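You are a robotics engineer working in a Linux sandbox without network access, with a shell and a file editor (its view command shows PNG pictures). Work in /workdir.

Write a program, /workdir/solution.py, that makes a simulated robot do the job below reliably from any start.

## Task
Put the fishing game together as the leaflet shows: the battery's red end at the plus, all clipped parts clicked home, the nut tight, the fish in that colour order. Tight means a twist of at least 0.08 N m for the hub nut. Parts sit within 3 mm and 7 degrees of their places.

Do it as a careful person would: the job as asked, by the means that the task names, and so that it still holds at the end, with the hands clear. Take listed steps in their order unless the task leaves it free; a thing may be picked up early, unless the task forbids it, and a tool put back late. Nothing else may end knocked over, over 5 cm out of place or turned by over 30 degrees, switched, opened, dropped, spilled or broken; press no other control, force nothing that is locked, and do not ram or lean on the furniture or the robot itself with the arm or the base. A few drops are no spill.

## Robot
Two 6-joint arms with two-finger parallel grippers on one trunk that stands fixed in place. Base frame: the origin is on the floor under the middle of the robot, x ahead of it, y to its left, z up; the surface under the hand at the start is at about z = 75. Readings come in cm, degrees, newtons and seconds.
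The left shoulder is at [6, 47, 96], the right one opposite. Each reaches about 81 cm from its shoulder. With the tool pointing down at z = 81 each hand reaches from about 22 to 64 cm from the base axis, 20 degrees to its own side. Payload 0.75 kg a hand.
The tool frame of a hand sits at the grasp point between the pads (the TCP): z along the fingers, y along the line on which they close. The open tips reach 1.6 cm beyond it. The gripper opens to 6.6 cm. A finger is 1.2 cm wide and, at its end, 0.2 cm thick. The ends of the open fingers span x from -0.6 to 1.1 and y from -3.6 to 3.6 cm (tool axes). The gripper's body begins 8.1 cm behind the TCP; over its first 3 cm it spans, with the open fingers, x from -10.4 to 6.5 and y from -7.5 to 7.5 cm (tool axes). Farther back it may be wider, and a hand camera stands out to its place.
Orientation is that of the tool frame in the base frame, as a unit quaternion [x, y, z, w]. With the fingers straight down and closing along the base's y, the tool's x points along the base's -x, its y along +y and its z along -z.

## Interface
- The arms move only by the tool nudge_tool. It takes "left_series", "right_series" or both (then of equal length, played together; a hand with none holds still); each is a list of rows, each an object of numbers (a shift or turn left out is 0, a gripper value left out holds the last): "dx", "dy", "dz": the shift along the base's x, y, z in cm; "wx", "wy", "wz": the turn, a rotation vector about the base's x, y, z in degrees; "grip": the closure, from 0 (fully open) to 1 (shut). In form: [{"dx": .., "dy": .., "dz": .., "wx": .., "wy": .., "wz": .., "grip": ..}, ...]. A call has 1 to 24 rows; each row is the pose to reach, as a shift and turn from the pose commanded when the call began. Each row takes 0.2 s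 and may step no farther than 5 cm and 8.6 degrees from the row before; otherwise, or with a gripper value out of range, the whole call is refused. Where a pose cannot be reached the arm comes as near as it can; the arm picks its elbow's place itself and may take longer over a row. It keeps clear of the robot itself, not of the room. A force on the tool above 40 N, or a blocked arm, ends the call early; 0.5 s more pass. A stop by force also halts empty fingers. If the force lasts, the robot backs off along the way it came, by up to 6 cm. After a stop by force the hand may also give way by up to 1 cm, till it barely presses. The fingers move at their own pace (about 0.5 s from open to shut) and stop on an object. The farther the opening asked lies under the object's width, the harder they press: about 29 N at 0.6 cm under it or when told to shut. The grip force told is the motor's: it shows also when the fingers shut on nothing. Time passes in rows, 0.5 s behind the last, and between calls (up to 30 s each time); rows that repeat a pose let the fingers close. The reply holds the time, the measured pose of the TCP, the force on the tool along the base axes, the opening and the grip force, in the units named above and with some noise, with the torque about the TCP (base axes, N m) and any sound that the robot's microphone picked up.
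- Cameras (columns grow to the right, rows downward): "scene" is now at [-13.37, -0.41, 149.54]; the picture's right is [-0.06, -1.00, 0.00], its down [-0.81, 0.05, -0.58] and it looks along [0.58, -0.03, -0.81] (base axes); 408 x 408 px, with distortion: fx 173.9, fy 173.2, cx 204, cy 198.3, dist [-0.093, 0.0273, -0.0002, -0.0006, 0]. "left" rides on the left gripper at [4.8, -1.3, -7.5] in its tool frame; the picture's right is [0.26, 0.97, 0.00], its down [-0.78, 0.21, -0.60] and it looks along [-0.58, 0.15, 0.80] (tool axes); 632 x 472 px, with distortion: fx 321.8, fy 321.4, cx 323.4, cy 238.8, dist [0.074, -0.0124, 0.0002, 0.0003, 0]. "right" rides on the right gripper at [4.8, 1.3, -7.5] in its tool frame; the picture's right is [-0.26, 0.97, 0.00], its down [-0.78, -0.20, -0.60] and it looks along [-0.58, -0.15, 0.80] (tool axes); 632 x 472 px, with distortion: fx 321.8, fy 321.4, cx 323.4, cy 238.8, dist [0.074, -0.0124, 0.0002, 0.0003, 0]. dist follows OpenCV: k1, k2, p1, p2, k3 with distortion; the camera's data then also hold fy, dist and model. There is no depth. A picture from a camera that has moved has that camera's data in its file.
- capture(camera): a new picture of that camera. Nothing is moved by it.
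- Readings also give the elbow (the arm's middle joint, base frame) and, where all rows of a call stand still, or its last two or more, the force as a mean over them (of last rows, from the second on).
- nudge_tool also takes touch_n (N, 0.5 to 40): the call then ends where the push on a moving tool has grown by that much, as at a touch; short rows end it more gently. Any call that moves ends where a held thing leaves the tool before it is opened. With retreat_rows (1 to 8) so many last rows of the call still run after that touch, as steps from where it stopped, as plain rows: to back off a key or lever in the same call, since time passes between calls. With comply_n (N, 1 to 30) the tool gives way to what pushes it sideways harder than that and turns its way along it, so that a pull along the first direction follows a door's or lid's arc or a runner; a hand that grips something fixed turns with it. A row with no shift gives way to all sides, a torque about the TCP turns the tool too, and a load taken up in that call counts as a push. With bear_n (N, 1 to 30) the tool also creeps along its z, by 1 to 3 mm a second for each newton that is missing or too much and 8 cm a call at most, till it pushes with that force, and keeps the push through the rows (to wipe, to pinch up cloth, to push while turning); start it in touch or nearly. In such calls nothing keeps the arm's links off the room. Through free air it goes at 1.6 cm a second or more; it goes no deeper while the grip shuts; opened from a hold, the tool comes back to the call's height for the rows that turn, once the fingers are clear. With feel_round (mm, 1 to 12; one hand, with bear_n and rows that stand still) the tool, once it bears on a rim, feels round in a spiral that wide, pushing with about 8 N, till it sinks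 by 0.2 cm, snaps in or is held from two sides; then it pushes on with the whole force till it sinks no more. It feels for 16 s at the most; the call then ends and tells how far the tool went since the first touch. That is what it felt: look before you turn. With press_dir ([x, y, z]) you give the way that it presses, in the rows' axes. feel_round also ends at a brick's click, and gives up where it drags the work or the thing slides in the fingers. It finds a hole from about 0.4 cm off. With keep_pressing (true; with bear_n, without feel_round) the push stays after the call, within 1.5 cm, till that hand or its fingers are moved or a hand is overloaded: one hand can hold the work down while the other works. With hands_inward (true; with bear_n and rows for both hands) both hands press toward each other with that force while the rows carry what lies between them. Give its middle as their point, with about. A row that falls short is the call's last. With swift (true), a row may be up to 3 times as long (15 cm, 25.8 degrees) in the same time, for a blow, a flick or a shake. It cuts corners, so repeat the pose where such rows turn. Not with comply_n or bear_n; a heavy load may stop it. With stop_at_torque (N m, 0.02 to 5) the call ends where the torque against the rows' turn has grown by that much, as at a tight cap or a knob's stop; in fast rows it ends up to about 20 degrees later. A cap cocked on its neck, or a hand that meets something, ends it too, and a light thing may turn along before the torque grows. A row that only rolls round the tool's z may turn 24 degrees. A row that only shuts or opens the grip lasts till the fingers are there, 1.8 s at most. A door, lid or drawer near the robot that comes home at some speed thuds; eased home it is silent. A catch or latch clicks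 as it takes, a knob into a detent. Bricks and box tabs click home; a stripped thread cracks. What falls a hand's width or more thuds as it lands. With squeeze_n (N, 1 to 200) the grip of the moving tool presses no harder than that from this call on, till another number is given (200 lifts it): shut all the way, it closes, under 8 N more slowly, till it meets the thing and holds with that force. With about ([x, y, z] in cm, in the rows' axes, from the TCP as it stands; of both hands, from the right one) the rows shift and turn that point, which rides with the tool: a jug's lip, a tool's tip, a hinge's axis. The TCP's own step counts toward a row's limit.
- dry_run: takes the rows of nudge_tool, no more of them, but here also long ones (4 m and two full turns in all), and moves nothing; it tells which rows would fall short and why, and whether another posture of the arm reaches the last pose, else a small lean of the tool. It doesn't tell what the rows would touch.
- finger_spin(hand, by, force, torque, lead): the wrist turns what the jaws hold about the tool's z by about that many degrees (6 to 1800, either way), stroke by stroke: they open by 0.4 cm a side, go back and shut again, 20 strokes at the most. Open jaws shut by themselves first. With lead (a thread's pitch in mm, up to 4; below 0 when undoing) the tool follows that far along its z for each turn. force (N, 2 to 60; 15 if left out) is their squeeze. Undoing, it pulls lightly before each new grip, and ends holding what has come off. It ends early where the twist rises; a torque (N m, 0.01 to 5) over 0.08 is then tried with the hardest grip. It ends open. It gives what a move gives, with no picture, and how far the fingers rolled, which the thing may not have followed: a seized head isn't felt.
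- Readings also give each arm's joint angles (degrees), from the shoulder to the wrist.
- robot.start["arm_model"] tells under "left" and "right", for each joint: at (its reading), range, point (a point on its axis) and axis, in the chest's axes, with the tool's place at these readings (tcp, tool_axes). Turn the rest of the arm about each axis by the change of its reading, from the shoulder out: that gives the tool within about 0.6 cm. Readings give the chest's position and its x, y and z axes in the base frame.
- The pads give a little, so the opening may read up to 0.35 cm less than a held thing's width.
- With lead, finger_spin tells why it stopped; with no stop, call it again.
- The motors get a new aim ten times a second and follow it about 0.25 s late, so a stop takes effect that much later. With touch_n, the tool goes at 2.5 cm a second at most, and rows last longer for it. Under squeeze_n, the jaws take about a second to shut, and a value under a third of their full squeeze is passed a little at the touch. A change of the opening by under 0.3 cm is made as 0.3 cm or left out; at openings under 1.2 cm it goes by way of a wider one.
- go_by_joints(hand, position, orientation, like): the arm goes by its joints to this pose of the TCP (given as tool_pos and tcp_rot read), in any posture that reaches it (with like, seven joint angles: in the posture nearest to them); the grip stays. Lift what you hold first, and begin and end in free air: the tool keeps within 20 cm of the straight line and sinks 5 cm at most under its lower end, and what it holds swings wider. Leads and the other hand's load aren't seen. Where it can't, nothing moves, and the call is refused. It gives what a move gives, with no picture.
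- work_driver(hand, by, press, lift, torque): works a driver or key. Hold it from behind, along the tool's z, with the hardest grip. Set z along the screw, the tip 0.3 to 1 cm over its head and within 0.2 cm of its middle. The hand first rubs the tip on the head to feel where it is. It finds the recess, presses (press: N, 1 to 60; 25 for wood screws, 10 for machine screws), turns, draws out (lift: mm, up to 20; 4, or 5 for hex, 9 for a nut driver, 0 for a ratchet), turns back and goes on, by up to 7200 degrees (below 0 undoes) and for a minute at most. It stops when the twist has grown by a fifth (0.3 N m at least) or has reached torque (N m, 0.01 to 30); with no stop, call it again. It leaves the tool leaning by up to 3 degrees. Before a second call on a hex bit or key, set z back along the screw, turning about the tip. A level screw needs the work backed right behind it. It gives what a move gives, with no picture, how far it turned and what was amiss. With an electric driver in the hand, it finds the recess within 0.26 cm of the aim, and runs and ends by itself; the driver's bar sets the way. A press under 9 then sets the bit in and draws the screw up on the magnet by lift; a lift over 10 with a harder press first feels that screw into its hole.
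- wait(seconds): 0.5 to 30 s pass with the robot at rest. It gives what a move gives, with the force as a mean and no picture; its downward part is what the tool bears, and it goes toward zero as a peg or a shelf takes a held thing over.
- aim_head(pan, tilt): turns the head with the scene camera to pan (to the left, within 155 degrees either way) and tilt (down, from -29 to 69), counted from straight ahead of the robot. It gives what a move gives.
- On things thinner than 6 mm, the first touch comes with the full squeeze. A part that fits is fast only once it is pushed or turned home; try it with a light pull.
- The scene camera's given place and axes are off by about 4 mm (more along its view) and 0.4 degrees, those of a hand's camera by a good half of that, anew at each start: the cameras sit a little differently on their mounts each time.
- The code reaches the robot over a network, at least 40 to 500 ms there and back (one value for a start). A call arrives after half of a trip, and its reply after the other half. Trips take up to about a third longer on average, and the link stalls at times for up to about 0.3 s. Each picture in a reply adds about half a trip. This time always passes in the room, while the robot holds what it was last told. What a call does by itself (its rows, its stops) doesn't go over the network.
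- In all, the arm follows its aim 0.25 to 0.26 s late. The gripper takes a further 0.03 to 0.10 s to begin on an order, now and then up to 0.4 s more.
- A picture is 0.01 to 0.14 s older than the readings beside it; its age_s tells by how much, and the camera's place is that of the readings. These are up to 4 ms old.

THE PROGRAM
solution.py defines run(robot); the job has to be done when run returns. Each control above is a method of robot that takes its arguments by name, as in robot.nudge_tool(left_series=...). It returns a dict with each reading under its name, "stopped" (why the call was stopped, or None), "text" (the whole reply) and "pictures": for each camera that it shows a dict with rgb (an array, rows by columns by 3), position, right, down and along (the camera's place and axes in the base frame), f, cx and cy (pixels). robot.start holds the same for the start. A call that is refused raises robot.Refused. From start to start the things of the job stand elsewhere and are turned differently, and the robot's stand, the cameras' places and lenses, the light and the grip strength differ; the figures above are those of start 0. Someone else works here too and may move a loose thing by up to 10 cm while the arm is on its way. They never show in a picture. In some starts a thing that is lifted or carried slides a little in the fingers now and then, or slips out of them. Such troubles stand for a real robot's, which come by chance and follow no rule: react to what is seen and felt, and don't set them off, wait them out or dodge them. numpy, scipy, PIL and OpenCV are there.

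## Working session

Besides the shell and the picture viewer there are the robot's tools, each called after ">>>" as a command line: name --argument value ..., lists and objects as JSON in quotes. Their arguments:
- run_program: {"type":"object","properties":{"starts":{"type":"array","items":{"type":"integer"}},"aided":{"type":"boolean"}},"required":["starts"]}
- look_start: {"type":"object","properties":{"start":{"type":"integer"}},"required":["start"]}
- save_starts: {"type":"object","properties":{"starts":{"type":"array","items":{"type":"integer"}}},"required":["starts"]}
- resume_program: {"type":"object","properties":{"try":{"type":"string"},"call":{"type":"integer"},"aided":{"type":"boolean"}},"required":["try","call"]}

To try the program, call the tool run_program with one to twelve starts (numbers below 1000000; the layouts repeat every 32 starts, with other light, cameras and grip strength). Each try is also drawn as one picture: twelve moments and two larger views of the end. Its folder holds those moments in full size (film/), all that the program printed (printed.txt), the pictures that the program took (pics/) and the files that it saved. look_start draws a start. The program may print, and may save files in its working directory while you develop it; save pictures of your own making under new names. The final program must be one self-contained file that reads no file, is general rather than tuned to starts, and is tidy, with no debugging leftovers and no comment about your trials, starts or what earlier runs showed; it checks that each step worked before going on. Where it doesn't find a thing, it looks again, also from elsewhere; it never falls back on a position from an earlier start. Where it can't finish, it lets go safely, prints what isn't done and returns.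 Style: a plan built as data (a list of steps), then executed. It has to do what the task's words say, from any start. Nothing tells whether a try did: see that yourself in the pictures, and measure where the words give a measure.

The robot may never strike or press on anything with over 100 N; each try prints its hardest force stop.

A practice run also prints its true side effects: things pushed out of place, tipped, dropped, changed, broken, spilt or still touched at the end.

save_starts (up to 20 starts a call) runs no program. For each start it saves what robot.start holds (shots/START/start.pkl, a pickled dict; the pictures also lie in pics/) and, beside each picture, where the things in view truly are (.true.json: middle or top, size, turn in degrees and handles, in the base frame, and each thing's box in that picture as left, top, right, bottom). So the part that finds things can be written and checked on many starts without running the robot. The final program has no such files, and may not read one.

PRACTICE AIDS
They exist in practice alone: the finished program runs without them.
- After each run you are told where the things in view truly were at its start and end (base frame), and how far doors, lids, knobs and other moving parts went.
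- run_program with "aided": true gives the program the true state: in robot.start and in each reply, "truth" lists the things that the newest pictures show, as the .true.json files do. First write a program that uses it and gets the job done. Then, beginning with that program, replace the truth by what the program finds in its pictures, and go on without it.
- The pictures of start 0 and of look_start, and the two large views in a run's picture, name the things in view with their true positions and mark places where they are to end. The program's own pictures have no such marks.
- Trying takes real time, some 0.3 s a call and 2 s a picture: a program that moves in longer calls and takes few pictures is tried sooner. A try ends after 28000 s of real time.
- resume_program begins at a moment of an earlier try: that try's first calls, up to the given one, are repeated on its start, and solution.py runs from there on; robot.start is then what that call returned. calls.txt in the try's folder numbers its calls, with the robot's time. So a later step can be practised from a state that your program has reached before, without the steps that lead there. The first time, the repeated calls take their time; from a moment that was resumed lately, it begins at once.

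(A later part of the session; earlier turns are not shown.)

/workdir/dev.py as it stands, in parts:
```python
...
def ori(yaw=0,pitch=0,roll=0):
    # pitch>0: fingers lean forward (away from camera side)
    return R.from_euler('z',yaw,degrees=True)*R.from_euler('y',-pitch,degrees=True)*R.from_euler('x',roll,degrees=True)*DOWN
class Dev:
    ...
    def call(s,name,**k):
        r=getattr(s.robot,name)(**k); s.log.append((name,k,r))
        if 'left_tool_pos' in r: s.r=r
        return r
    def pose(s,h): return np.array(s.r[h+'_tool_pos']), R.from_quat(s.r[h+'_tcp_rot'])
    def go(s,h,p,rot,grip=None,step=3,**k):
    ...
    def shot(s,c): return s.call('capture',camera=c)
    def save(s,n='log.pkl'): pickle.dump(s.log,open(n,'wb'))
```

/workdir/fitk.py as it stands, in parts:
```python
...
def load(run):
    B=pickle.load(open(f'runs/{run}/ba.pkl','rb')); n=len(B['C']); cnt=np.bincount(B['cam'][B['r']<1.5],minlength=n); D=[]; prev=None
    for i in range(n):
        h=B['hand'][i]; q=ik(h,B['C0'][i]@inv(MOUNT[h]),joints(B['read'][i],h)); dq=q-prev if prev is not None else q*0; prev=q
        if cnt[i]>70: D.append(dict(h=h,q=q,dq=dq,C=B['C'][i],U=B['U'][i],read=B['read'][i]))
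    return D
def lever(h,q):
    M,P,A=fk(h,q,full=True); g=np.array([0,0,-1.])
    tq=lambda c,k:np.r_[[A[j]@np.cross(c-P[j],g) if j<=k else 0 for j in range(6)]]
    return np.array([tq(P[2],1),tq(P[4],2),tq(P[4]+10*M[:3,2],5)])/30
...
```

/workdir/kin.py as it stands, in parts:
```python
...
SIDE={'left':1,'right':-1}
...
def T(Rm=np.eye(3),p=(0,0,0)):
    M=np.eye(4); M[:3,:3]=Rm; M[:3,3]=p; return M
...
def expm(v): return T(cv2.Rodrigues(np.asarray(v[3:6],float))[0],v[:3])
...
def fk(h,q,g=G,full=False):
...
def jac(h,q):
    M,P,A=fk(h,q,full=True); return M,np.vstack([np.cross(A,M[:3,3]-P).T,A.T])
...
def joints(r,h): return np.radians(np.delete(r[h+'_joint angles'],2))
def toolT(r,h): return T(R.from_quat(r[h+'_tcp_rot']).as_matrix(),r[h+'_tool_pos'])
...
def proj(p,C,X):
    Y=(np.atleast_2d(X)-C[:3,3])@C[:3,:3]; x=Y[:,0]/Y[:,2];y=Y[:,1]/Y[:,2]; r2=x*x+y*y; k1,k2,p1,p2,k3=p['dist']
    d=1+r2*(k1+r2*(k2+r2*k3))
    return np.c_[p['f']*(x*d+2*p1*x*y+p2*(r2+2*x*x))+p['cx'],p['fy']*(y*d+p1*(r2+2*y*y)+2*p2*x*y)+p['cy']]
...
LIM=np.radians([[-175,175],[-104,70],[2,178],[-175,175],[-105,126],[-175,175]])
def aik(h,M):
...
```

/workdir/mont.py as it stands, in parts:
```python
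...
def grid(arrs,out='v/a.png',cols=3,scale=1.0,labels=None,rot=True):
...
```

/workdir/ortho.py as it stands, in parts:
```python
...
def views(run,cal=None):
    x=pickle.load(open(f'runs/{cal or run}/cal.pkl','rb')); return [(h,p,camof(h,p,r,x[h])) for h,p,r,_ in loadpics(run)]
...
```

```bash
cd /workdir; cat >> mont.py <<'E'
def plot(series,size=(400,300),line=False,title=''):
    import cv2
    im=np.full((size[1],size[0],3),255,np.uint8); X=np.concatenate([s[0] for s in series]); Y=np.concatenate([s[1] for s in series])
    x0,x1,y0,y1=X.min(),X.max()+1e-9,Y.min(),Y.max()+1e-9
    f=lambda x,y:(int(30+(x-x0)/(x1-x0)*(size[0]-40)),int(size[1]-20-(y-y0)/(y1-y0)*(size[1]-40)))
    cv2.line(im,f(x0,0),f(x1,0),(200,)*3); cv2.line(im,f(0,y0),f(0,y1),(200,)*3)
    for s,c in zip(series,[(200,0,0),(0,150,0),(0,0,220),(200,120,0),(150,0,150),(0,0,0)]*3):
        P=[f(a,b) for a,b in zip(*s)]
        for p in P: cv2.circle(im,p,1,c,-1)
        if line: cv2.polylines(im,[np.array(P)],False,c)
    cv2.putText(im,f'{title} x[{x0:.2f},{x1:.2f}] y[{y0:.2f},{y1:.2f}]',(3,12),0,.4,(0,0,0)); return im
E
cat > an3.py <<'E'
from fitk import *; from mont import *
ims=[]
for run in ['008_start0','008_start10']:
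  L=pickle.load(open(f'runs/{run}/log.pkl','rb'))
  for h in SIDE:
    A=np.vstack([np.c_[toolT(c[0],h)[:3,:3],np.eye(3)] for _,_,c in L if c]); b=np.concatenate([c[1][h]['position']-c[0][h+'_tool_pos'] for _,_,c in L if c]); k=np.linalg.lstsq(A,b)[0]; print(k,np.std(A@k-b).round(4))
    if h=='left' and run[-2:]=='10' or h=='right' and run[-2:]=='t0':
      qc=np.array([aik(h,c[h]) for c,r,_ in L]); q=np.array([joints(r,h) for c,r,_ in L]); LV=np.array([lever(h,a).sum(0) for a in q])
      e=np.degrees(qc-q); dq=np.degrees(np.diff(qc,axis=0,prepend=q[:1]))
      for j in range(6):
        g=LV[:,j]-LV[:,j].mean(); ee=e[:,j]-(g*np.polyfit(g,e[:,j],1)[0] if 0<j<5 else 0)
        ims.append(plot([(np.arcsinh(dq[:,j]*2),ee)],title=f'{h} {j}'))
grid(ims,cols=4,rot=False)
E
python3 an3.py
```

```text
[ 4.77 -1.26 -7.51 -0.02 -0.05 -0.03] 0.0135
[ 4.77  1.26 -7.55 -0.01 -0.07  0.01] 0.0123
[ 4.77 -1.28 -7.47  0.02 -0.04  0.01] 0.0148
[ 4.78  1.27 -7.5   0.05 -0.05  0.05] 0.0176
```

View /workdir/v/a.png

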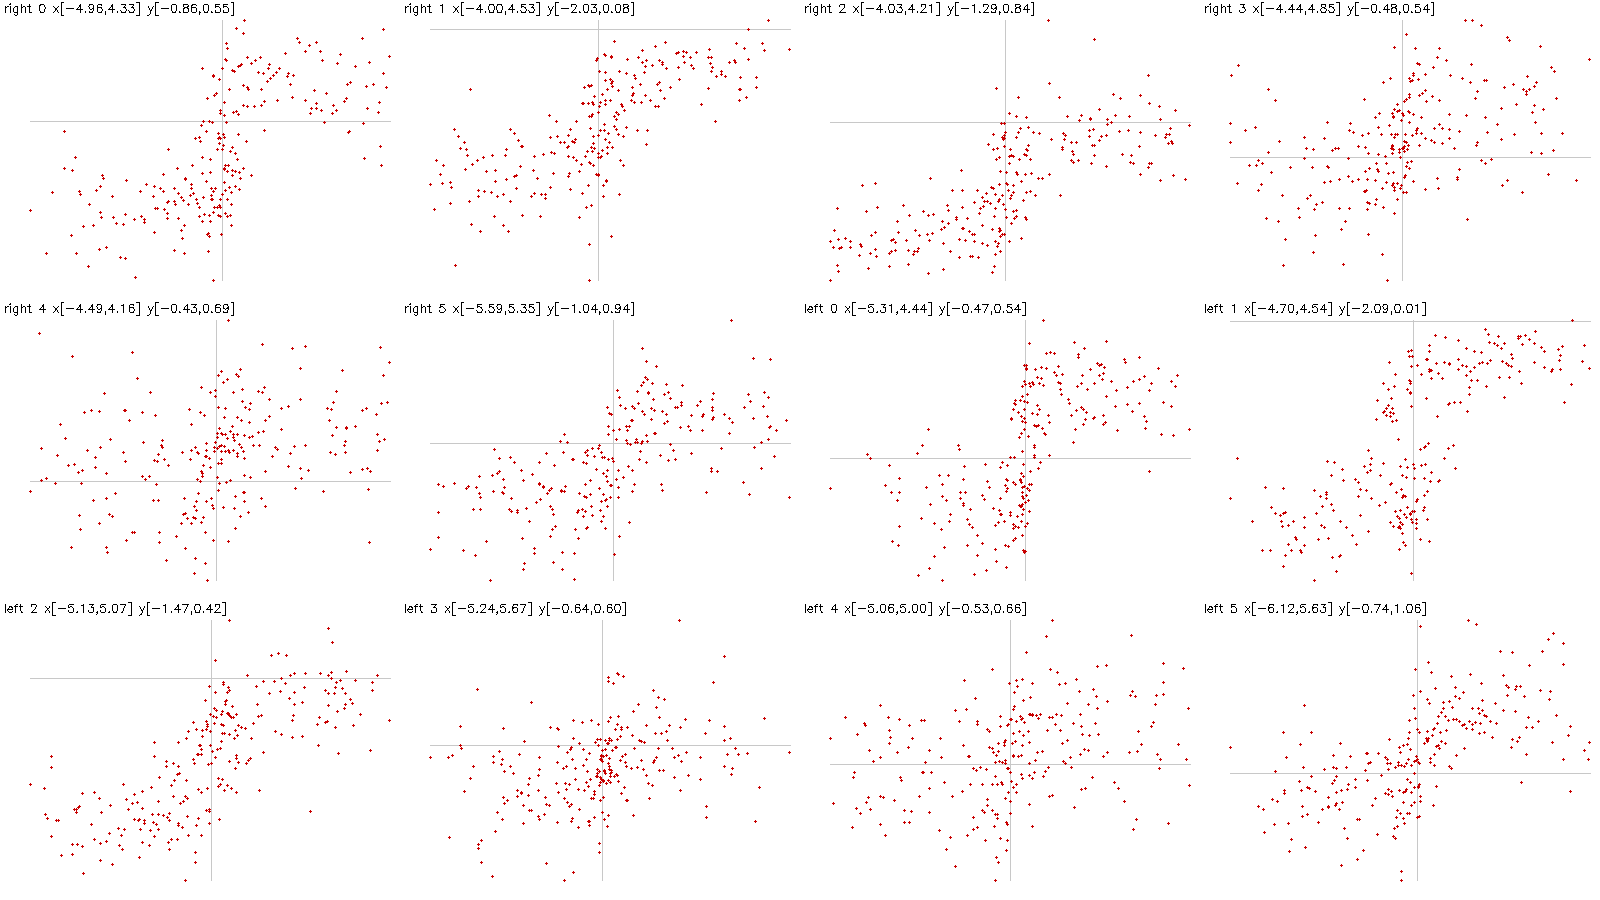

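```bash
cd /workdir; cat > an3.py <<'E'
from fitk import *; from mont import *
ims=[]
for run in ['008_start0','008_start10']:
  L=pickle.load(open(f'runs/{run}/log.pkl','rb'))
  for h in SIDE:
      qc=np.array([aik(h,c[h]) for c,r,_ in L]); q=np.array([joints(r,h) for c,r,_ in L]); LV=np.array([lever(h,a).sum(0) for a in q])
      e=np.degrees(qc-q); dq=np.degrees(np.diff(q,axis=0,prepend=q[:1])); out=[]
      for j in range(6):
        s=np.zeros(len(q))
        for i in range(1,len(q)): s[i]=np.sign(dq[i,j])+(s[i-1]-np.sign(dq[i,j]))*np.exp(-abs(dq[i,j])/.15)
        A=np.c_[s,s*LV[:,j],LV[:,j],np.ones(len(q))]; r=e[:,j]-A@np.linalg.lstsq(A,e[:,j])[0]; out.append(r)
        if run[-2:]=='t0' and j in(0,4,5): ims.append(plot([(np.arange(len(r))[:130],r[:130])],(520,220),line=True,title=f'{h} {j}'))
      out=np.array(out).T; sz=np.abs(dq).max(1)
      print(h,'sd',out.std(0),'ac',np.array([np.corrcoef(o[1:],o[:-1])[0,1] for o in out.T]),'diff small',np.diff(out,axis=0)[sz[1:]<.8].std(0),'big',np.diff(out,axis=0)[sz[1:]>5].std(0))
      print(np.corrcoef(out.T)[np.triu_indices(6,1)])
grid(ims,cols=3,rot=False)
E
python3 an3.py
```

```text
left sd [0.17 0.33 0.31 0.15 0.21 0.26] ac [0.3  0.33 0.5  0.3  0.39 0.25] diff small [0.17 0.25 0.31 0.13 0.18 0.26] big [0.21 0.39 0.31 0.2  0.27 0.36]
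[ 0.06 -0.03 -0.21  0.09  0.33 -0.51  0.03  0.21  0.01 -0.2  -0.62  0.21  0.15 -0.42 -0.11]
right sd [0.24 0.28 0.27 0.17 0.21 0.3 ] ac [0.45 0.14 0.29 0.26 0.46 0.37] diff small [0.19 0.26 0.24 0.19 0.2  0.36] big [0.28 0.39 0.35 0.21 0.23 0.29]
[-0.18  0.22 -0.27 -0.15  0.48 -0.64 -0.03  0.24 -0.08  0.02 -0.48  0.03 -0.04 -0.49 -0.1 ]
left sd [0.18 0.35 0.3  0.18 0.21 0.26] ac [0.33 0.24 0.22 0.14 0.23 0.19] diff small [0.16 0.27 0.36 0.2  0.22 0.29] big [0.24 0.52 0.42 0.25 0.28 0.36]
[-0.01 -0.12 -0.23  0.22  0.32 -0.48  0.05  0.26 -0.08 -0.08 -0.52  0.08 -0.04 -0.56  0.01]
right sd [0.22 0.29 0.28 0.2  0.21 0.31] ac [0.25 0.4  0.32 0.31 0.41 0.22] diff small [0.2  0.2  0.23 0.19 0.17 0.34] big [0.3  0.35 0.33 0.26 0.25 0.42]
[ 0.04 -0.   -0.37  0.1   0.46 -0.42 -0.11  0.21  0.13 -0.02 -0.49  0.01  0.08 -0.63 -0.03]
```

View /workdir/v/a.png

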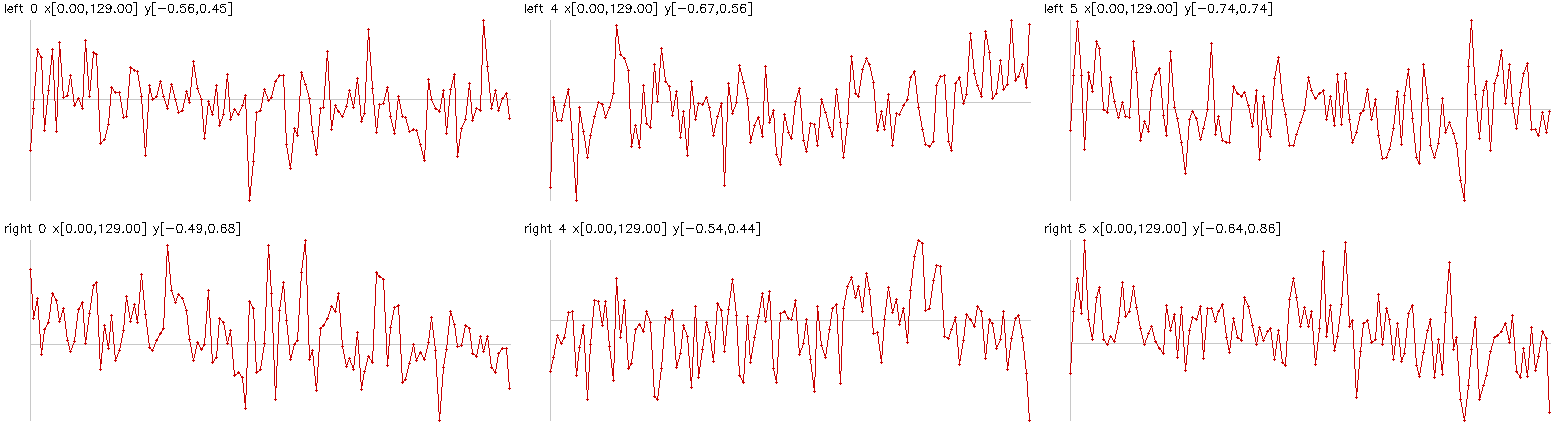

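```bash
cd /workdir; cat > solution.py <<'E'
import sys,os,time,pickle
sys.path.insert(0,'/workdir')
import numpy as np
from kin import *
from dev import Dev,ori
def run(robot):
    np.set_printoptions(precision=2,suppress=True,linewidth=170)
    h='right'; M=T(ori(20,10).as_matrix(),[44,-20,92]); log={}
    robot.go_by_joints(hand=h,position=list(M[:3,3]),orientation=list(R.from_matrix(M[:3,:3]).as_quat())); robot.wait(seconds=5)
    for name,key,a,n,k in [('zero','dx',0,1,{}),('tiny','dx',.002,1,{}),('.03','dx',.03,1,{}),('.1','dx',.1,1,{}),('.1x5','dx',.1,5,{}),('.1touch','dx',.1,1,dict(touch_n=20)),('rot.2','wz',.2,1,{}),('1','dx',1,1,{}),('1x4','dx',1,4,{}),('zero','dx',0,1,{})]:
        Q=[];t=[]
        for i in range(16):
            r=robot.nudge_tool(right_series=[{key:a*(-1)**i*(j+1)/n} for j in range(n)],**k); Q.append(np.r_[np.degrees(joints(r,h)),r[h+'_tool_pos']]); t.append(r['time'])
        Q=np.array(Q); log[name]=Q; print(name,'%.2f'%np.diff(t).mean(),(Q[4:]-Q[2:-2]).std(0)/1.41)
    pickle.dump(log,open('log.pkl','wb'))
E
```

```text
(no output)
```

>>> run_program --starts '[0]'

```text
start 0: the program ran to its end; ended at 158 s after 162 calls; force stops 0; side effects: none; picture: runs/009_start0/film.png
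truly, at the start (base frame, cm): pond turntable middle [45.3, 20.5, 77.8], turned -90.0 degrees; red fish middle [47.9, -29.6, 78.1], turned -90.0 degrees; yellow fish middle [35.1, -23.4, 78.1], turned -68.0 degrees; white fish middle [61.1, -31.3, 76.7], turned -10.0 degrees; red fish middle [43.5, -35.2, 78.1], turned -90.0 degrees; yellow fish middle [47.9, -35.2, 78.1], turned -90.0 degrees; white fish middle [43.5, -29.6, 78.1], turned -90.0 degrees; red fish middle [52.3, -24.0, 78.1], turned -90.0 degrees; yellow fish middle [56.2, -38.1, 76.7], turned 159.0 degrees; white fish middle [47.9, -24.0, 78.1], turned -90.0 degrees; game battery middle [31.3, 20.0, 77.6], turned -90.0 degrees; geared motor middle [49.4, -41.7, 76.7], turned 105.0 degrees; drive cog middle [29.7, 33.1, 75.6], turned 120.0 degrees; motor housing middle [37.5, -34.0, 77.4], turned -90.0 degrees; fishing rod middle [31.3, -30.0, 77.5], turned -90.0 degrees; fishing rod middle [27.7, -30.0, 77.5], turned -90.0 degrees
truly, at the end (base frame, cm): pond turntable middle [45.3, 20.5, 77.8], turned -90.0 degrees; red fish middle [47.9, -29.6, 78.1], turned -90.0 degrees; yellow fish middle [35.1, -23.4, 78.1], turned -68.0 degrees; red fish middle [43.5, -35.2, 78.1], turned -90.0 degrees; yellow fish middle [47.9, -35.2, 78.1], turned -90.0 degrees; white fish middle [43.5, -29.6, 78.1], turned -90.0 degrees; red fish middle [52.3, -24.0, 78.1], turned -90.0 degrees; yellow fish middle [56.2, -38.1, 76.7], turned 159.0 degrees; white fish middle [47.9, -24.0, 78.1], turned -90.0 degrees; game battery middle [31.3, 20.0, 77.6], turned -90.0 degrees; geared motor middle [49.4, -41.7, 76.7], turned 105.0 degrees; drive cog middle [29.7, 33.1, 75.6], turned 120.0 degrees; motor housing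 middle [37.5, -34.0, 77.4], turned -90.0 degrees; fishing rod middle [31.3, -30.0, 77.5], turned -90.0 degrees; fishing rod middle [27.7, -30.0, 77.5], turned -90.0 degrees; fishing game job board middle [40.5, -5.0, 76.3], turned -90.0 degrees
zero 0.80 [0.   0.03 0.   0.   0.   0.02 0.01 0.01 0.  ]
tiny 0.80 [0. 0. 0. 0. 0. 0. 0. 0. 0.]
.03 0.82 [0.   0.03 0.   0.   0.04 0.   0.01 0.01 0.01]
.1 0.80 [0.   0.   0.03 0.03 0.05 0.   0.01 0.01 0.  ]
.1x5 1.61 [0.   0.02 0.03 0.   0.03 0.03 0.01 0.01 0.  ]
.1touch 0.80 [0.   0.   0.03 0.   0.05 0.   0.01 0.01 0.01]
rot.2 0.81 [0.   0.   0.   0.   0.   0.   0.   0.   0.01]
1 0.80 [0.06 0.06 0.1  0.   0.06 0.09 0.05 0.04 0.04]
1x4 1.40 [0.07 0.07 0.08 0.   0.08 0.06 0.05 0.02 0.04]
zero 0.80 [0.03 0.03 0.03 0.   0.   0.03 0.   0.   0.01]
```

```bash
cd /workdir; cat > an3.py <<'E'
from fitk import *; from mont import *
ims=[]; AA=[]
for run in ['008_start0','008_start10']:
  L=pickle.load(open(f'runs/{run}/log.pkl','rb'))
  for h in SIDE:
      qc=np.array([aik(h,c[h]) for c,r,_ in L]); q=np.array([joints(r,h) for c,r,_ in L]); LV=np.array([lever(h,a).sum(0) for a in q])
      e=np.degrees(qc-q); dq=np.degrees(np.diff(q,axis=0,prepend=q[:1])); out=[]
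      for j in range(6):
        s=np.zeros(len(q))
        for i in range(1,len(q)): s[i]=np.sign(dq[i,j])+(s[i-1]-np.sign(dq[i,j]))*np.exp(-abs(dq[i,j])/.15)
        A=np.c_[s,s*LV[:,j],LV[:,j],np.ones(len(q))]; r=e[:,j]-A@np.linalg.lstsq(A,e[:,j])[0]; out.append(r)
      out=np.radians(np.array(out).T); u=np.array([1,1,1,57.3,57.3,57.3])
      X=np.array([jac(h,a)[1]@o for a,o in zip(q,out)])*u; dX=np.array([jac(h,a)[1]@o for a,o in zip(q,np.diff(qc,axis=0,prepend=qc[:1]))])*u
      AA.append(np.c_[X,dX,np.diff(X,axis=0,prepend=X[:1])])
A=np.vstack(AA); print(A[:,:6].std(0))
for j in range(6): ims.append(plot([(np.arcsinh(A[:,6+j]*5),A[:,j])],title=f'{j}'))
sz=np.linalg.norm(A[:,6:9],axis=1)
for lo,hi in [(0,.06),(.06,.12),(.12,.25),(.25,.5),(.5,1),(1,2),(2,4),(4,20)]:
    m=(sz>lo)&(sz<=hi); print(lo,hi,m.sum(),A[m,:6].std(0),A[m,12:].std(0))
grid(ims,cols=3,rot=False)
E
python3 an3.py
```

```text
[0.12 0.12 0.18 0.21 0.27 0.24]
0 0.06 88 [0.11 0.13 0.17 0.2  0.25 0.27] [0.08 0.07 0.09 0.15 0.2  0.21]
0.06 0.12 130 [0.12 0.12 0.17 0.17 0.25 0.26] [0.09 0.09 0.08 0.16 0.22 0.26]
0.12 0.25 130 [0.14 0.15 0.18 0.19 0.26 0.28] [0.15 0.14 0.16 0.21 0.25 0.31]
0.25 0.5 125 [0.16 0.14 0.19 0.21 0.28 0.26] [0.19 0.17 0.23 0.24 0.37 0.32]
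0.5 1 142 [0.12 0.12 0.22 0.23 0.31 0.26] [0.16 0.16 0.27 0.3  0.4  0.33]
1 2 120 [0.11 0.1  0.18 0.23 0.26 0.2 ] [0.14 0.14 0.27 0.29 0.34 0.31]
2 4 104 [0.11 0.11 0.19 0.22 0.25 0.21] [0.15 0.17 0.25 0.27 0.32 0.33]
4 20 195 [0.11 0.1  0.15 0.2  0.26 0.18] [0.17 0.15 0.25 0.31 0.36 0.3 ]
```

View /workdir/v/a.png

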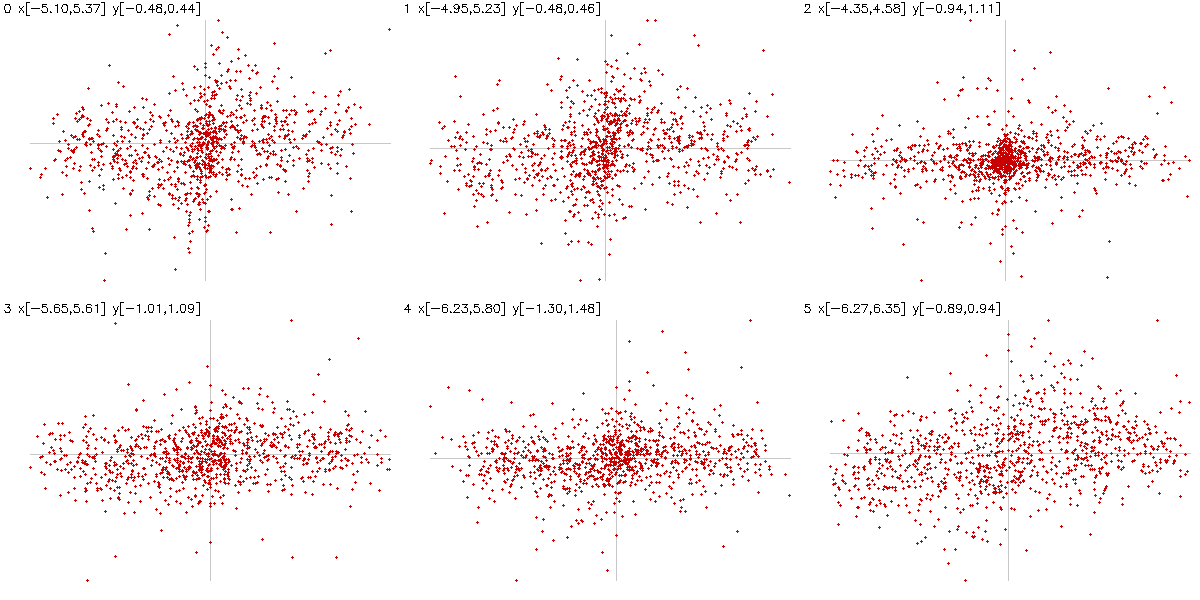

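```bash
cd /workdir; cat > solution.py <<'E'
import sys,os,time,pickle
sys.path.insert(0,'/workdir')
import numpy as np
from kin import *
from dev import Dev,ori
def run(robot):
    log={}; cmd={}; q={}
    for h in SIDE:
        cmd[h]=M=T(ori(-20*SIDE[h],10).as_matrix(),[44,20*SIDE[h],92]); q[h]=aik(h,M)
        robot.go_by_joints(hand=h,position=list(M[:3,3]),orientation=list(R.from_matrix(M[:3,:3]).as_quat()))
    robot.wait(seconds=8)
    def row(h,a):
        M=fk(h,a); return dict(zip(['dx','dy','dz','wx','wy','wz'],map(float,np.r_[M[:3,3]-cmd[h][:3,3],R.from_matrix(M[:3,:3]@cmd[h][:3,:3].T).as_rotvec(degrees=True)])))
    for name,j,a,det in [('j4',4,.07,0),('j3',3,.07,0),('j4det',4,.07,3),('j0',0,.1,0),('j1',1,.15,0),('j2',2,.15,0)]:
        Q=[]
        for s in [1]*12+[-1]*16:
            ser={}
            for h in SIDE:
                q[h][j]+=np.radians(a*s); ser[h+'_series']=([row(h,q[h]+np.radians([0,0,0,0,0,det]))] if det else [])+[row(h,q[h])]; cmd[h]=fk(h,q[h])
            r=robot.nudge_tool(**ser); Q.append({h:(q[h].copy(),joints(r,h),toolT(r,h)) for h in SIDE})
        log[name]=(j,Q)
    pickle.dump(log,open('log.pkl','wb'))
E
cat > an4.py <<'E'
from fitk import *; from mont import *
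import glob
L=pickle.load(open(sorted(glob.glob('runs/*_start0/log.pkl'))[-1],'rb')); ims=[]
for h in SIDE:
  for n,(j,Q) in L.items():
    qc=np.array([x[h][0] for x in Q]); P=np.array([x[h][2][:3,3] for x in Q]); Pc=np.array([fk(h,a)[:3,3] for a in qc]); d=jac(h,qc[0])[1][:3,j]; d/=np.linalg.norm(d); k=np.arange(len(Q))
    o=(P-P[0])-np.outer((P-P[0])@d,d)
    ims.append(plot([(k,(Pc-Pc[0])@d*10),(k,(P-P[0])@d*10),(k,np.linalg.norm(o,axis=1)*10)],(300,220),True,h[0]+n))
grid(ims,cols=6,rot=False)
E
```

```text
(no output)
```

>>> run_program --starts '[0]'

```text
start 0: the program ran to its end; ended at 155 s after 171 calls; force stops 0; side effects: none; picture: runs/010_start0/film.png
truly, at the start (base frame, cm): pond turntable middle [45.3, 20.5, 77.8], turned -90.0 degrees; red fish middle [47.9, -29.6, 78.1], turned -90.0 degrees; yellow fish middle [35.1, -23.4, 78.1], turned -68.0 degrees; white fish middle [61.1, -31.3, 76.7], turned -10.0 degrees; red fish middle [43.5, -35.2, 78.1], turned -90.0 degrees; yellow fish middle [47.9, -35.2, 78.1], turned -90.0 degrees; white fish middle [43.5, -29.6, 78.1], turned -90.0 degrees; red fish middle [52.3, -24.0, 78.1], turned -90.0 degrees; yellow fish middle [56.2, -38.1, 76.7], turned 159.0 degrees; white fish middle [47.9, -24.0, 78.1], turned -90.0 degrees; game battery middle [31.3, 20.0, 77.6], turned -90.0 degrees; geared motor middle [49.4, -41.7, 76.7], turned 105.0 degrees; drive cog middle [29.7, 33.1, 75.6], turned 120.0 degrees; motor housing middle [37.5, -34.0, 77.4], turned -90.0 degrees; fishing rod middle [31.3, -30.0, 77.5], turned -90.0 degrees; fishing rod middle [27.7, -30.0, 77.5], turned -90.0 degrees
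truly, at the end (base frame, cm): pond turntable middle [45.3, 20.5, 77.8], turned -90.0 degrees; red fish middle [47.9, -29.6, 78.1], turned -90.0 degrees; yellow fish middle [35.1, -23.4, 78.1], turned -68.0 degrees; white fish middle [61.1, -31.3, 76.7], turned -10.0 degrees; red fish middle [43.5, -35.2, 78.1], turned -90.0 degrees; yellow fish middle [47.9, -35.2, 78.1], turned -90.0 degrees; white fish middle [43.5, -29.6, 78.1], turned -90.0 degrees; red fish middle [52.3, -24.0, 78.1], turned -90.0 degrees; yellow fish middle [56.2, -38.1, 76.7], turned 159.0 degrees; white fish middle [47.9, -24.0, 78.1], turned -90.0 degrees; game battery middle [31.3, 20.0, 77.6], turned -90.0 degrees; geared motor middle [49.4, -41.7, 76.7], turned 105.0 degrees; drive cog middle [29.7, 33.1, 75.6], turned 120.0 degrees; motor housing middle [37.5, -34.0, 77.4], turned -90.0 degrees; fishing rod middle [31.3, -30.0, 77.5], turned -90.0 degrees; fishing rod middle [27.7, -30.0, 77.5], turned -90.0 degrees
```

```bash
cd /workdir; python3 an4.py
```

```text
(no output)
```

View /workdir/v/a.png

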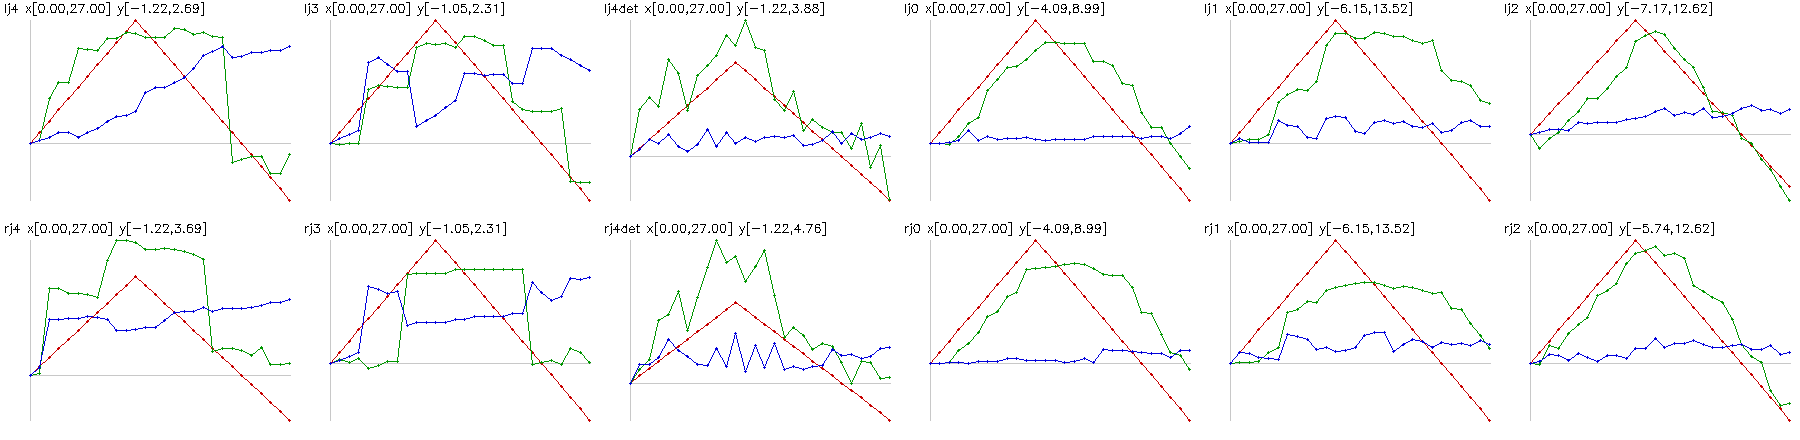

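```bash
cd /workdir
cat >> dev.py <<'E'
from kin import *
MOUNT={'left':expm([4.76,-1.27,-7.5,-.544,-.419,1.264]),'right':expm([4.78,1.27,-7.53,-.449,-.583,1.76])}
def true_go(D,cal,h,M,**k):
    q=aik(h,M)
    if q is None or (q<LIM[:,0]+.1).any() or (q>LIM[:,1]-.1).any() or q[4]<.2: print('skip',h,M[:3,3].round(1)); return False
    Mr=fk(h,q-cal[h][:6]); D.go(h,Mr[:3,3],R.from_matrix(Mr[:3,:3]),step=2,**k); return True
def view(D,cal,h,tg,yaw,pitch,dist,zmin=82,**k):
    M=T(ori(yaw,pitch).as_matrix()); C=M@MOUNT[h]
    while True:
        M[:3,3]=np.array(tg)-C[:3,2]*dist-C[:3,3]
        if M[2,3]>=zmin: break
        dist+=.3
    if true_go(D,cal,h,M,**k): D.call('wait',seconds=.7); D.shot(h); return True
E
cat > solution.py <<'E'
import sys,os,time,pickle
sys.path.insert(0,'/workdir')
from dev import *
def run(robot):
    D=Dev(robot); cal=pickle.load(open('/workdir/runs/006_start0/cal.pkl','rb'))
    def up(h,z=88):
        p,r=D.pose(h); D.go(h,[p[0],p[1],max(p[2],z)],r)
    def group(name,h,tg,vs,zmin):
        up(h); p,r=D.pose(h); D.go(h,[tg[0]-2,tg[1],88],ori(vs[0][0],0)); n=sum(x[0]=='capture' for x in D.log)
        for yaw,pitch,d in vs: view(D,cal,h,tg,yaw,pitch,d,zmin)
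        print(name,n,sum(x[0]=='capture' for x in D.log))
    D.go('left',(28,40,100),ori(0))
    group('bay','right',(41.3,-13.9,77.3),[(-90,-15,12),(-45,-30,12),(0,-30,12),(0,-10,12),(0,10,12),(45,-25,12),(90,-30,12),(90,-10,12),(90,10,12),(135,-15,12),(180,-15,12),(180,5,12)],82.3)
    group('clip','right',(32,-11.5,79),[(180,0,12),(135,0,12),(90,25,12),(90,-20,12),(45,0,12),(0,20,12),(0,-25,12)],82.3)
    group('spin','right',(41.3,-1.5,80.5),[(0,20,14),(45,30,14),(90,30,14)],83)
    group('hous','right',(37.5,-34,77.5),[(90,20,15),(0,20,15),(0,-30,15),(-60,15,15),(-90,25,15),(-120,15,15)],83)
    group('rod','right',(29.5,-26,77.5),[(-90,0,14),(0,-30,14),(0,20,14),(60,10,14)],82)
    group('rodh','right',(29.5,-35,77.5),[(90,20,13),(0,-30,13),(0,20,13)],82)
    group('motor','right',(49.4,-41.7,76.5),[(-90,20,12),(-45,0,12),(0,20,12),(0,-30,12),(60,20,12),(120,20,12),(170,0,12)],80.5)
    group('fish','right',(56.2,-38.1,76.7),[(90,30,12),(45,35,12),(0,-15,12),(-45,15,12)],81)
    group('fish2','right',(61.1,-31.3,76.7),[(45,30,13),(0,10,13)],82)
    up('right',95); D.go('right',(28,-40,100),ori(0))
    group('tt','left',(45.3,20.5,78),[(0,-30,18),(0,25,15),(-45,30,14),(-90,-20,14),(-90,25,14)],82)
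    group('bat','left',(31.3,20,77.6),[(-90,30,12),(-90,-25,12),(0,-30,12),(0,30,12),(60,20,12)],82)
    group('cog','left',(29.7,33.1,75.6),[(60,-25,11),(0,-32,11),(0,10,11),(-60,30,11),(-90,35,11)],79)
    group('nut','left',(24.8,1.2,76.3),[(-90,30,11),(-90,-10,11),(-45,0,11),(-130,20,11)],80.5)
    group('clip2','left',(32,.5,79),[(-130,0,12),(-90,25,12),(-90,-20,12),(0,20,12)],82.3)
    up('left',92); n=sum(x[0]=='capture' for x in D.log); print('fingers',n)
    for h,p in (('left',(36,2,90)),('right',(36,-6,90))):
        D.go(h,p,ori(0,-10))
        for g in (0,.25,.5,.7,.85,1,0):
            D.call('nudge_tool',**{h+'_series':[{'grip':g}]}); D.shot(h)
        D.go(h,(32,35*SIDE[h],98),ori(0))
    print('gripper',sum(x[0]=='capture' for x in D.log))
    true_go(D,cal,'left',T(ori(-180,0).as_matrix(),(36,6,92)))
    for yaw,g in ((-180,0),(-135,0),(-90,0),(-45,0),(0,0),(45,.7),(90,.7)):
        true_go(D,cal,'left',T(ori(yaw,0).as_matrix(),(36,6,92)),grip=g)
        view(D,cal,'right',(36,6,96),90,55,27)
    D.save()
E
```

```text
(no output)
```

>>> run_program --starts '[0]'

```text
start 0: the program ran to its end; ended at 370 s after 305 calls; force stops 0; side effects: none; picture: runs/011_start0/film.png
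truly, at the start (base frame, cm): pond turntable middle [45.3, 20.5, 77.8], turned -90.0 degrees; red fish middle [47.9, -29.6, 78.1], turned -90.0 degrees; yellow fish middle [35.1, -23.4, 78.1], turned -68.0 degrees; white fish middle [61.1, -31.3, 76.7], turned -10.0 degrees; red fish middle [43.5, -35.2, 78.1], turned -90.0 degrees; yellow fish middle [47.9, -35.2, 78.1], turned -90.0 degrees; white fish middle [43.5, -29.6, 78.1], turned -90.0 degrees; red fish middle [52.3, -24.0, 78.1], turned -90.0 degrees; yellow fish middle [56.2, -38.1, 76.7], turned 159.0 degrees; white fish middle [47.9, -24.0, 78.1], turned -90.0 degrees; game battery middle [31.3, 20.0, 77.6], turned -90.0 degrees; geared motor middle [49.4, -41.7, 76.7], turned 105.0 degrees; drive cog middle [29.7, 33.1, 75.6], turned 120.0 degrees; motor housing middle [37.5, -34.0, 77.4], turned -90.0 degrees; fishing rod middle [31.3, -30.0, 77.5], turned -90.0 degrees; fishing rod middle [27.7, -30.0, 77.5], turned -90.0 degrees
truly, at the end (base frame, cm): pond turntable middle [45.3, 20.5, 77.8], turned -90.0 degrees; yellow fish middle [35.1, -23.4, 78.1], turned -68.0 degrees; red fish middle [43.1, -35.2, 78.3], turned -103.0 degrees; yellow fish middle [48.6, -38.0, 77.9], turned 133.0 degrees; game battery middle [31.3, 20.0, 77.6], turned -90.0 degrees; geared motor middle [49.4, -41.7, 76.7], turned 105.0 degrees; drive cog middle [29.7, 33.1, 75.6], turned 120.0 degrees; motor housing middle [37.5, -34.0, 77.4], turned -90.0 degrees; fishing rod middle [31.3, -30.0, 77.5], turned -90.0 degrees; fishing rod middle [27.7, -30.0, 77.5], turned -90.0 degrees; game base middle [41.3, -5.0, 79.5], turned -90.0 degrees; fishing game job board middle [40.5, -5.0, 76.3], turned -90.0 degrees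; artificial plant middle [63.3, -11.6, 78.1], turned -129.0 degrees; plush flower middle [64.2, -24.9, 76.8]; fishing game leaflet middle [67.8, 34.3, 88.3], turned -90.0 degrees
bay 0 12
clip 12 19
spin 19 22
hous 22 28
rod 28 32
rodh 32 35
motor 35 42
fish 42 46
fish2 46 48
skip left [36.9 26.4 82. ]
tt 48 52
bat 52 57
cog 57 62
nut 62 66
clip2 66 70
fingers 70
gripper 84
```

```bash
cd /workdir; cat > vw.py <<'E'
from ortho import *
def crop(v,X,half,out=520,gamma=.65):
    h,p,C=v; u=proj(p,C,X)[0]; d=np.linalg.norm(np.array(X)-C[:3,3]); s=out/(2*half*322/d)
    A=np.array([[-s,0,out/2+s*u[0]],[0,-s,out/2+s*u[1]]]); im=cv2.warpAffine(p['rgb'],A,(out,out),flags=cv2.INTER_CUBIC)
    im=(im/255.)**gamma; im=im/max(np.percentile(im,99.5),.3); return (im.clip(0,1)*255).astype(np.uint8),A
E
python3 -c "
from vw import *
V=views('011_start0','006_start0'); pickle.dump(V,open('v/V11.pkl','wb'))
ids=[0,2,4,7,9,11]
grid([crop(V[i],(41.1,-13.9,77.3),5.2,600)[0] for i in ids],cols=3,labels=ids,rot=False)
"
```

```text
(no output)
```

View /workdir/v/a.png

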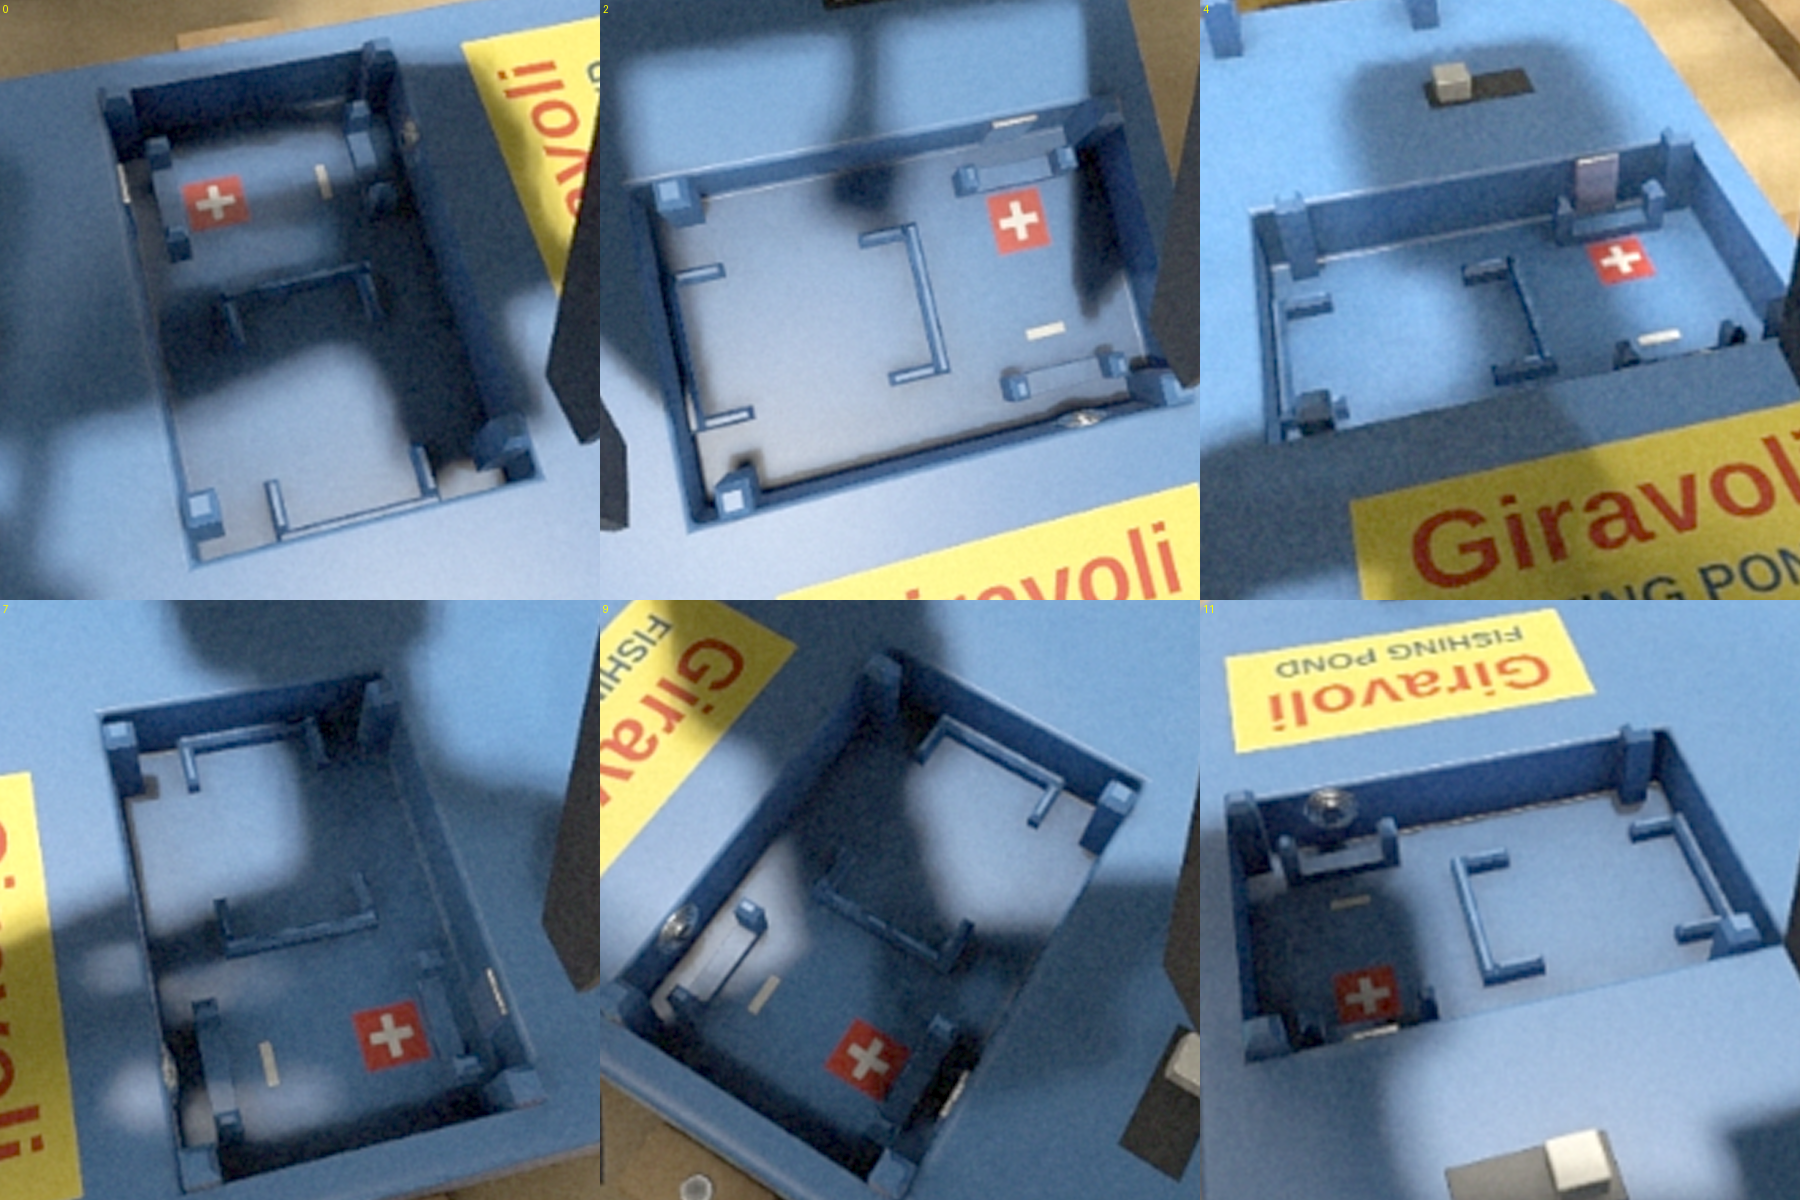

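```bash
cd /workdir; python3 -c "
from vw import *
V=pickle.load(open('v/V11.pkl','rb'))
L=[(14,(31.8,-11.8,79),3.5),(17,(31.8,-11.8,79),3.5),(67,(32,.5,79),2),(20,(41.2,-1.7,80.3),3),(25,(37.3,-34.3,77.3),6),(26,(37.3,-34.3,77.3),6),(30,(29.5,-26,77.3),6),(32,(29.5,-35,77.3),5),
(35,(49.2,-42,76.4),3),(39,(49.2,-42,76.4),3),(43,(56,-38.4,76.5),2.5),(46,(61,-31.6,76.5),2.5),(50,(45.3,20,78),5),(52,(31.3,19.5,77.4),3.5),(60,(29.7,32.6,75.4),1.8),(62,(24.8,.7,76.1),2),(63,(24.8,.7,76.1),2),(65,(24.8,.7,76.1),2),(57,(29.7,32.6,75.4),1.8),(55,(31.3,19.5,77.4),3.5)]
grid([crop(V[i],X,s,380)[0] for i,X,s in L],cols=5,labels=[l[0] for l in L],rot=False)
grid([V[i][1]['rgb'] for i in range(84,90)],'v/b.png',cols=3,scale=.9)
"
```

```text
(no output)
```

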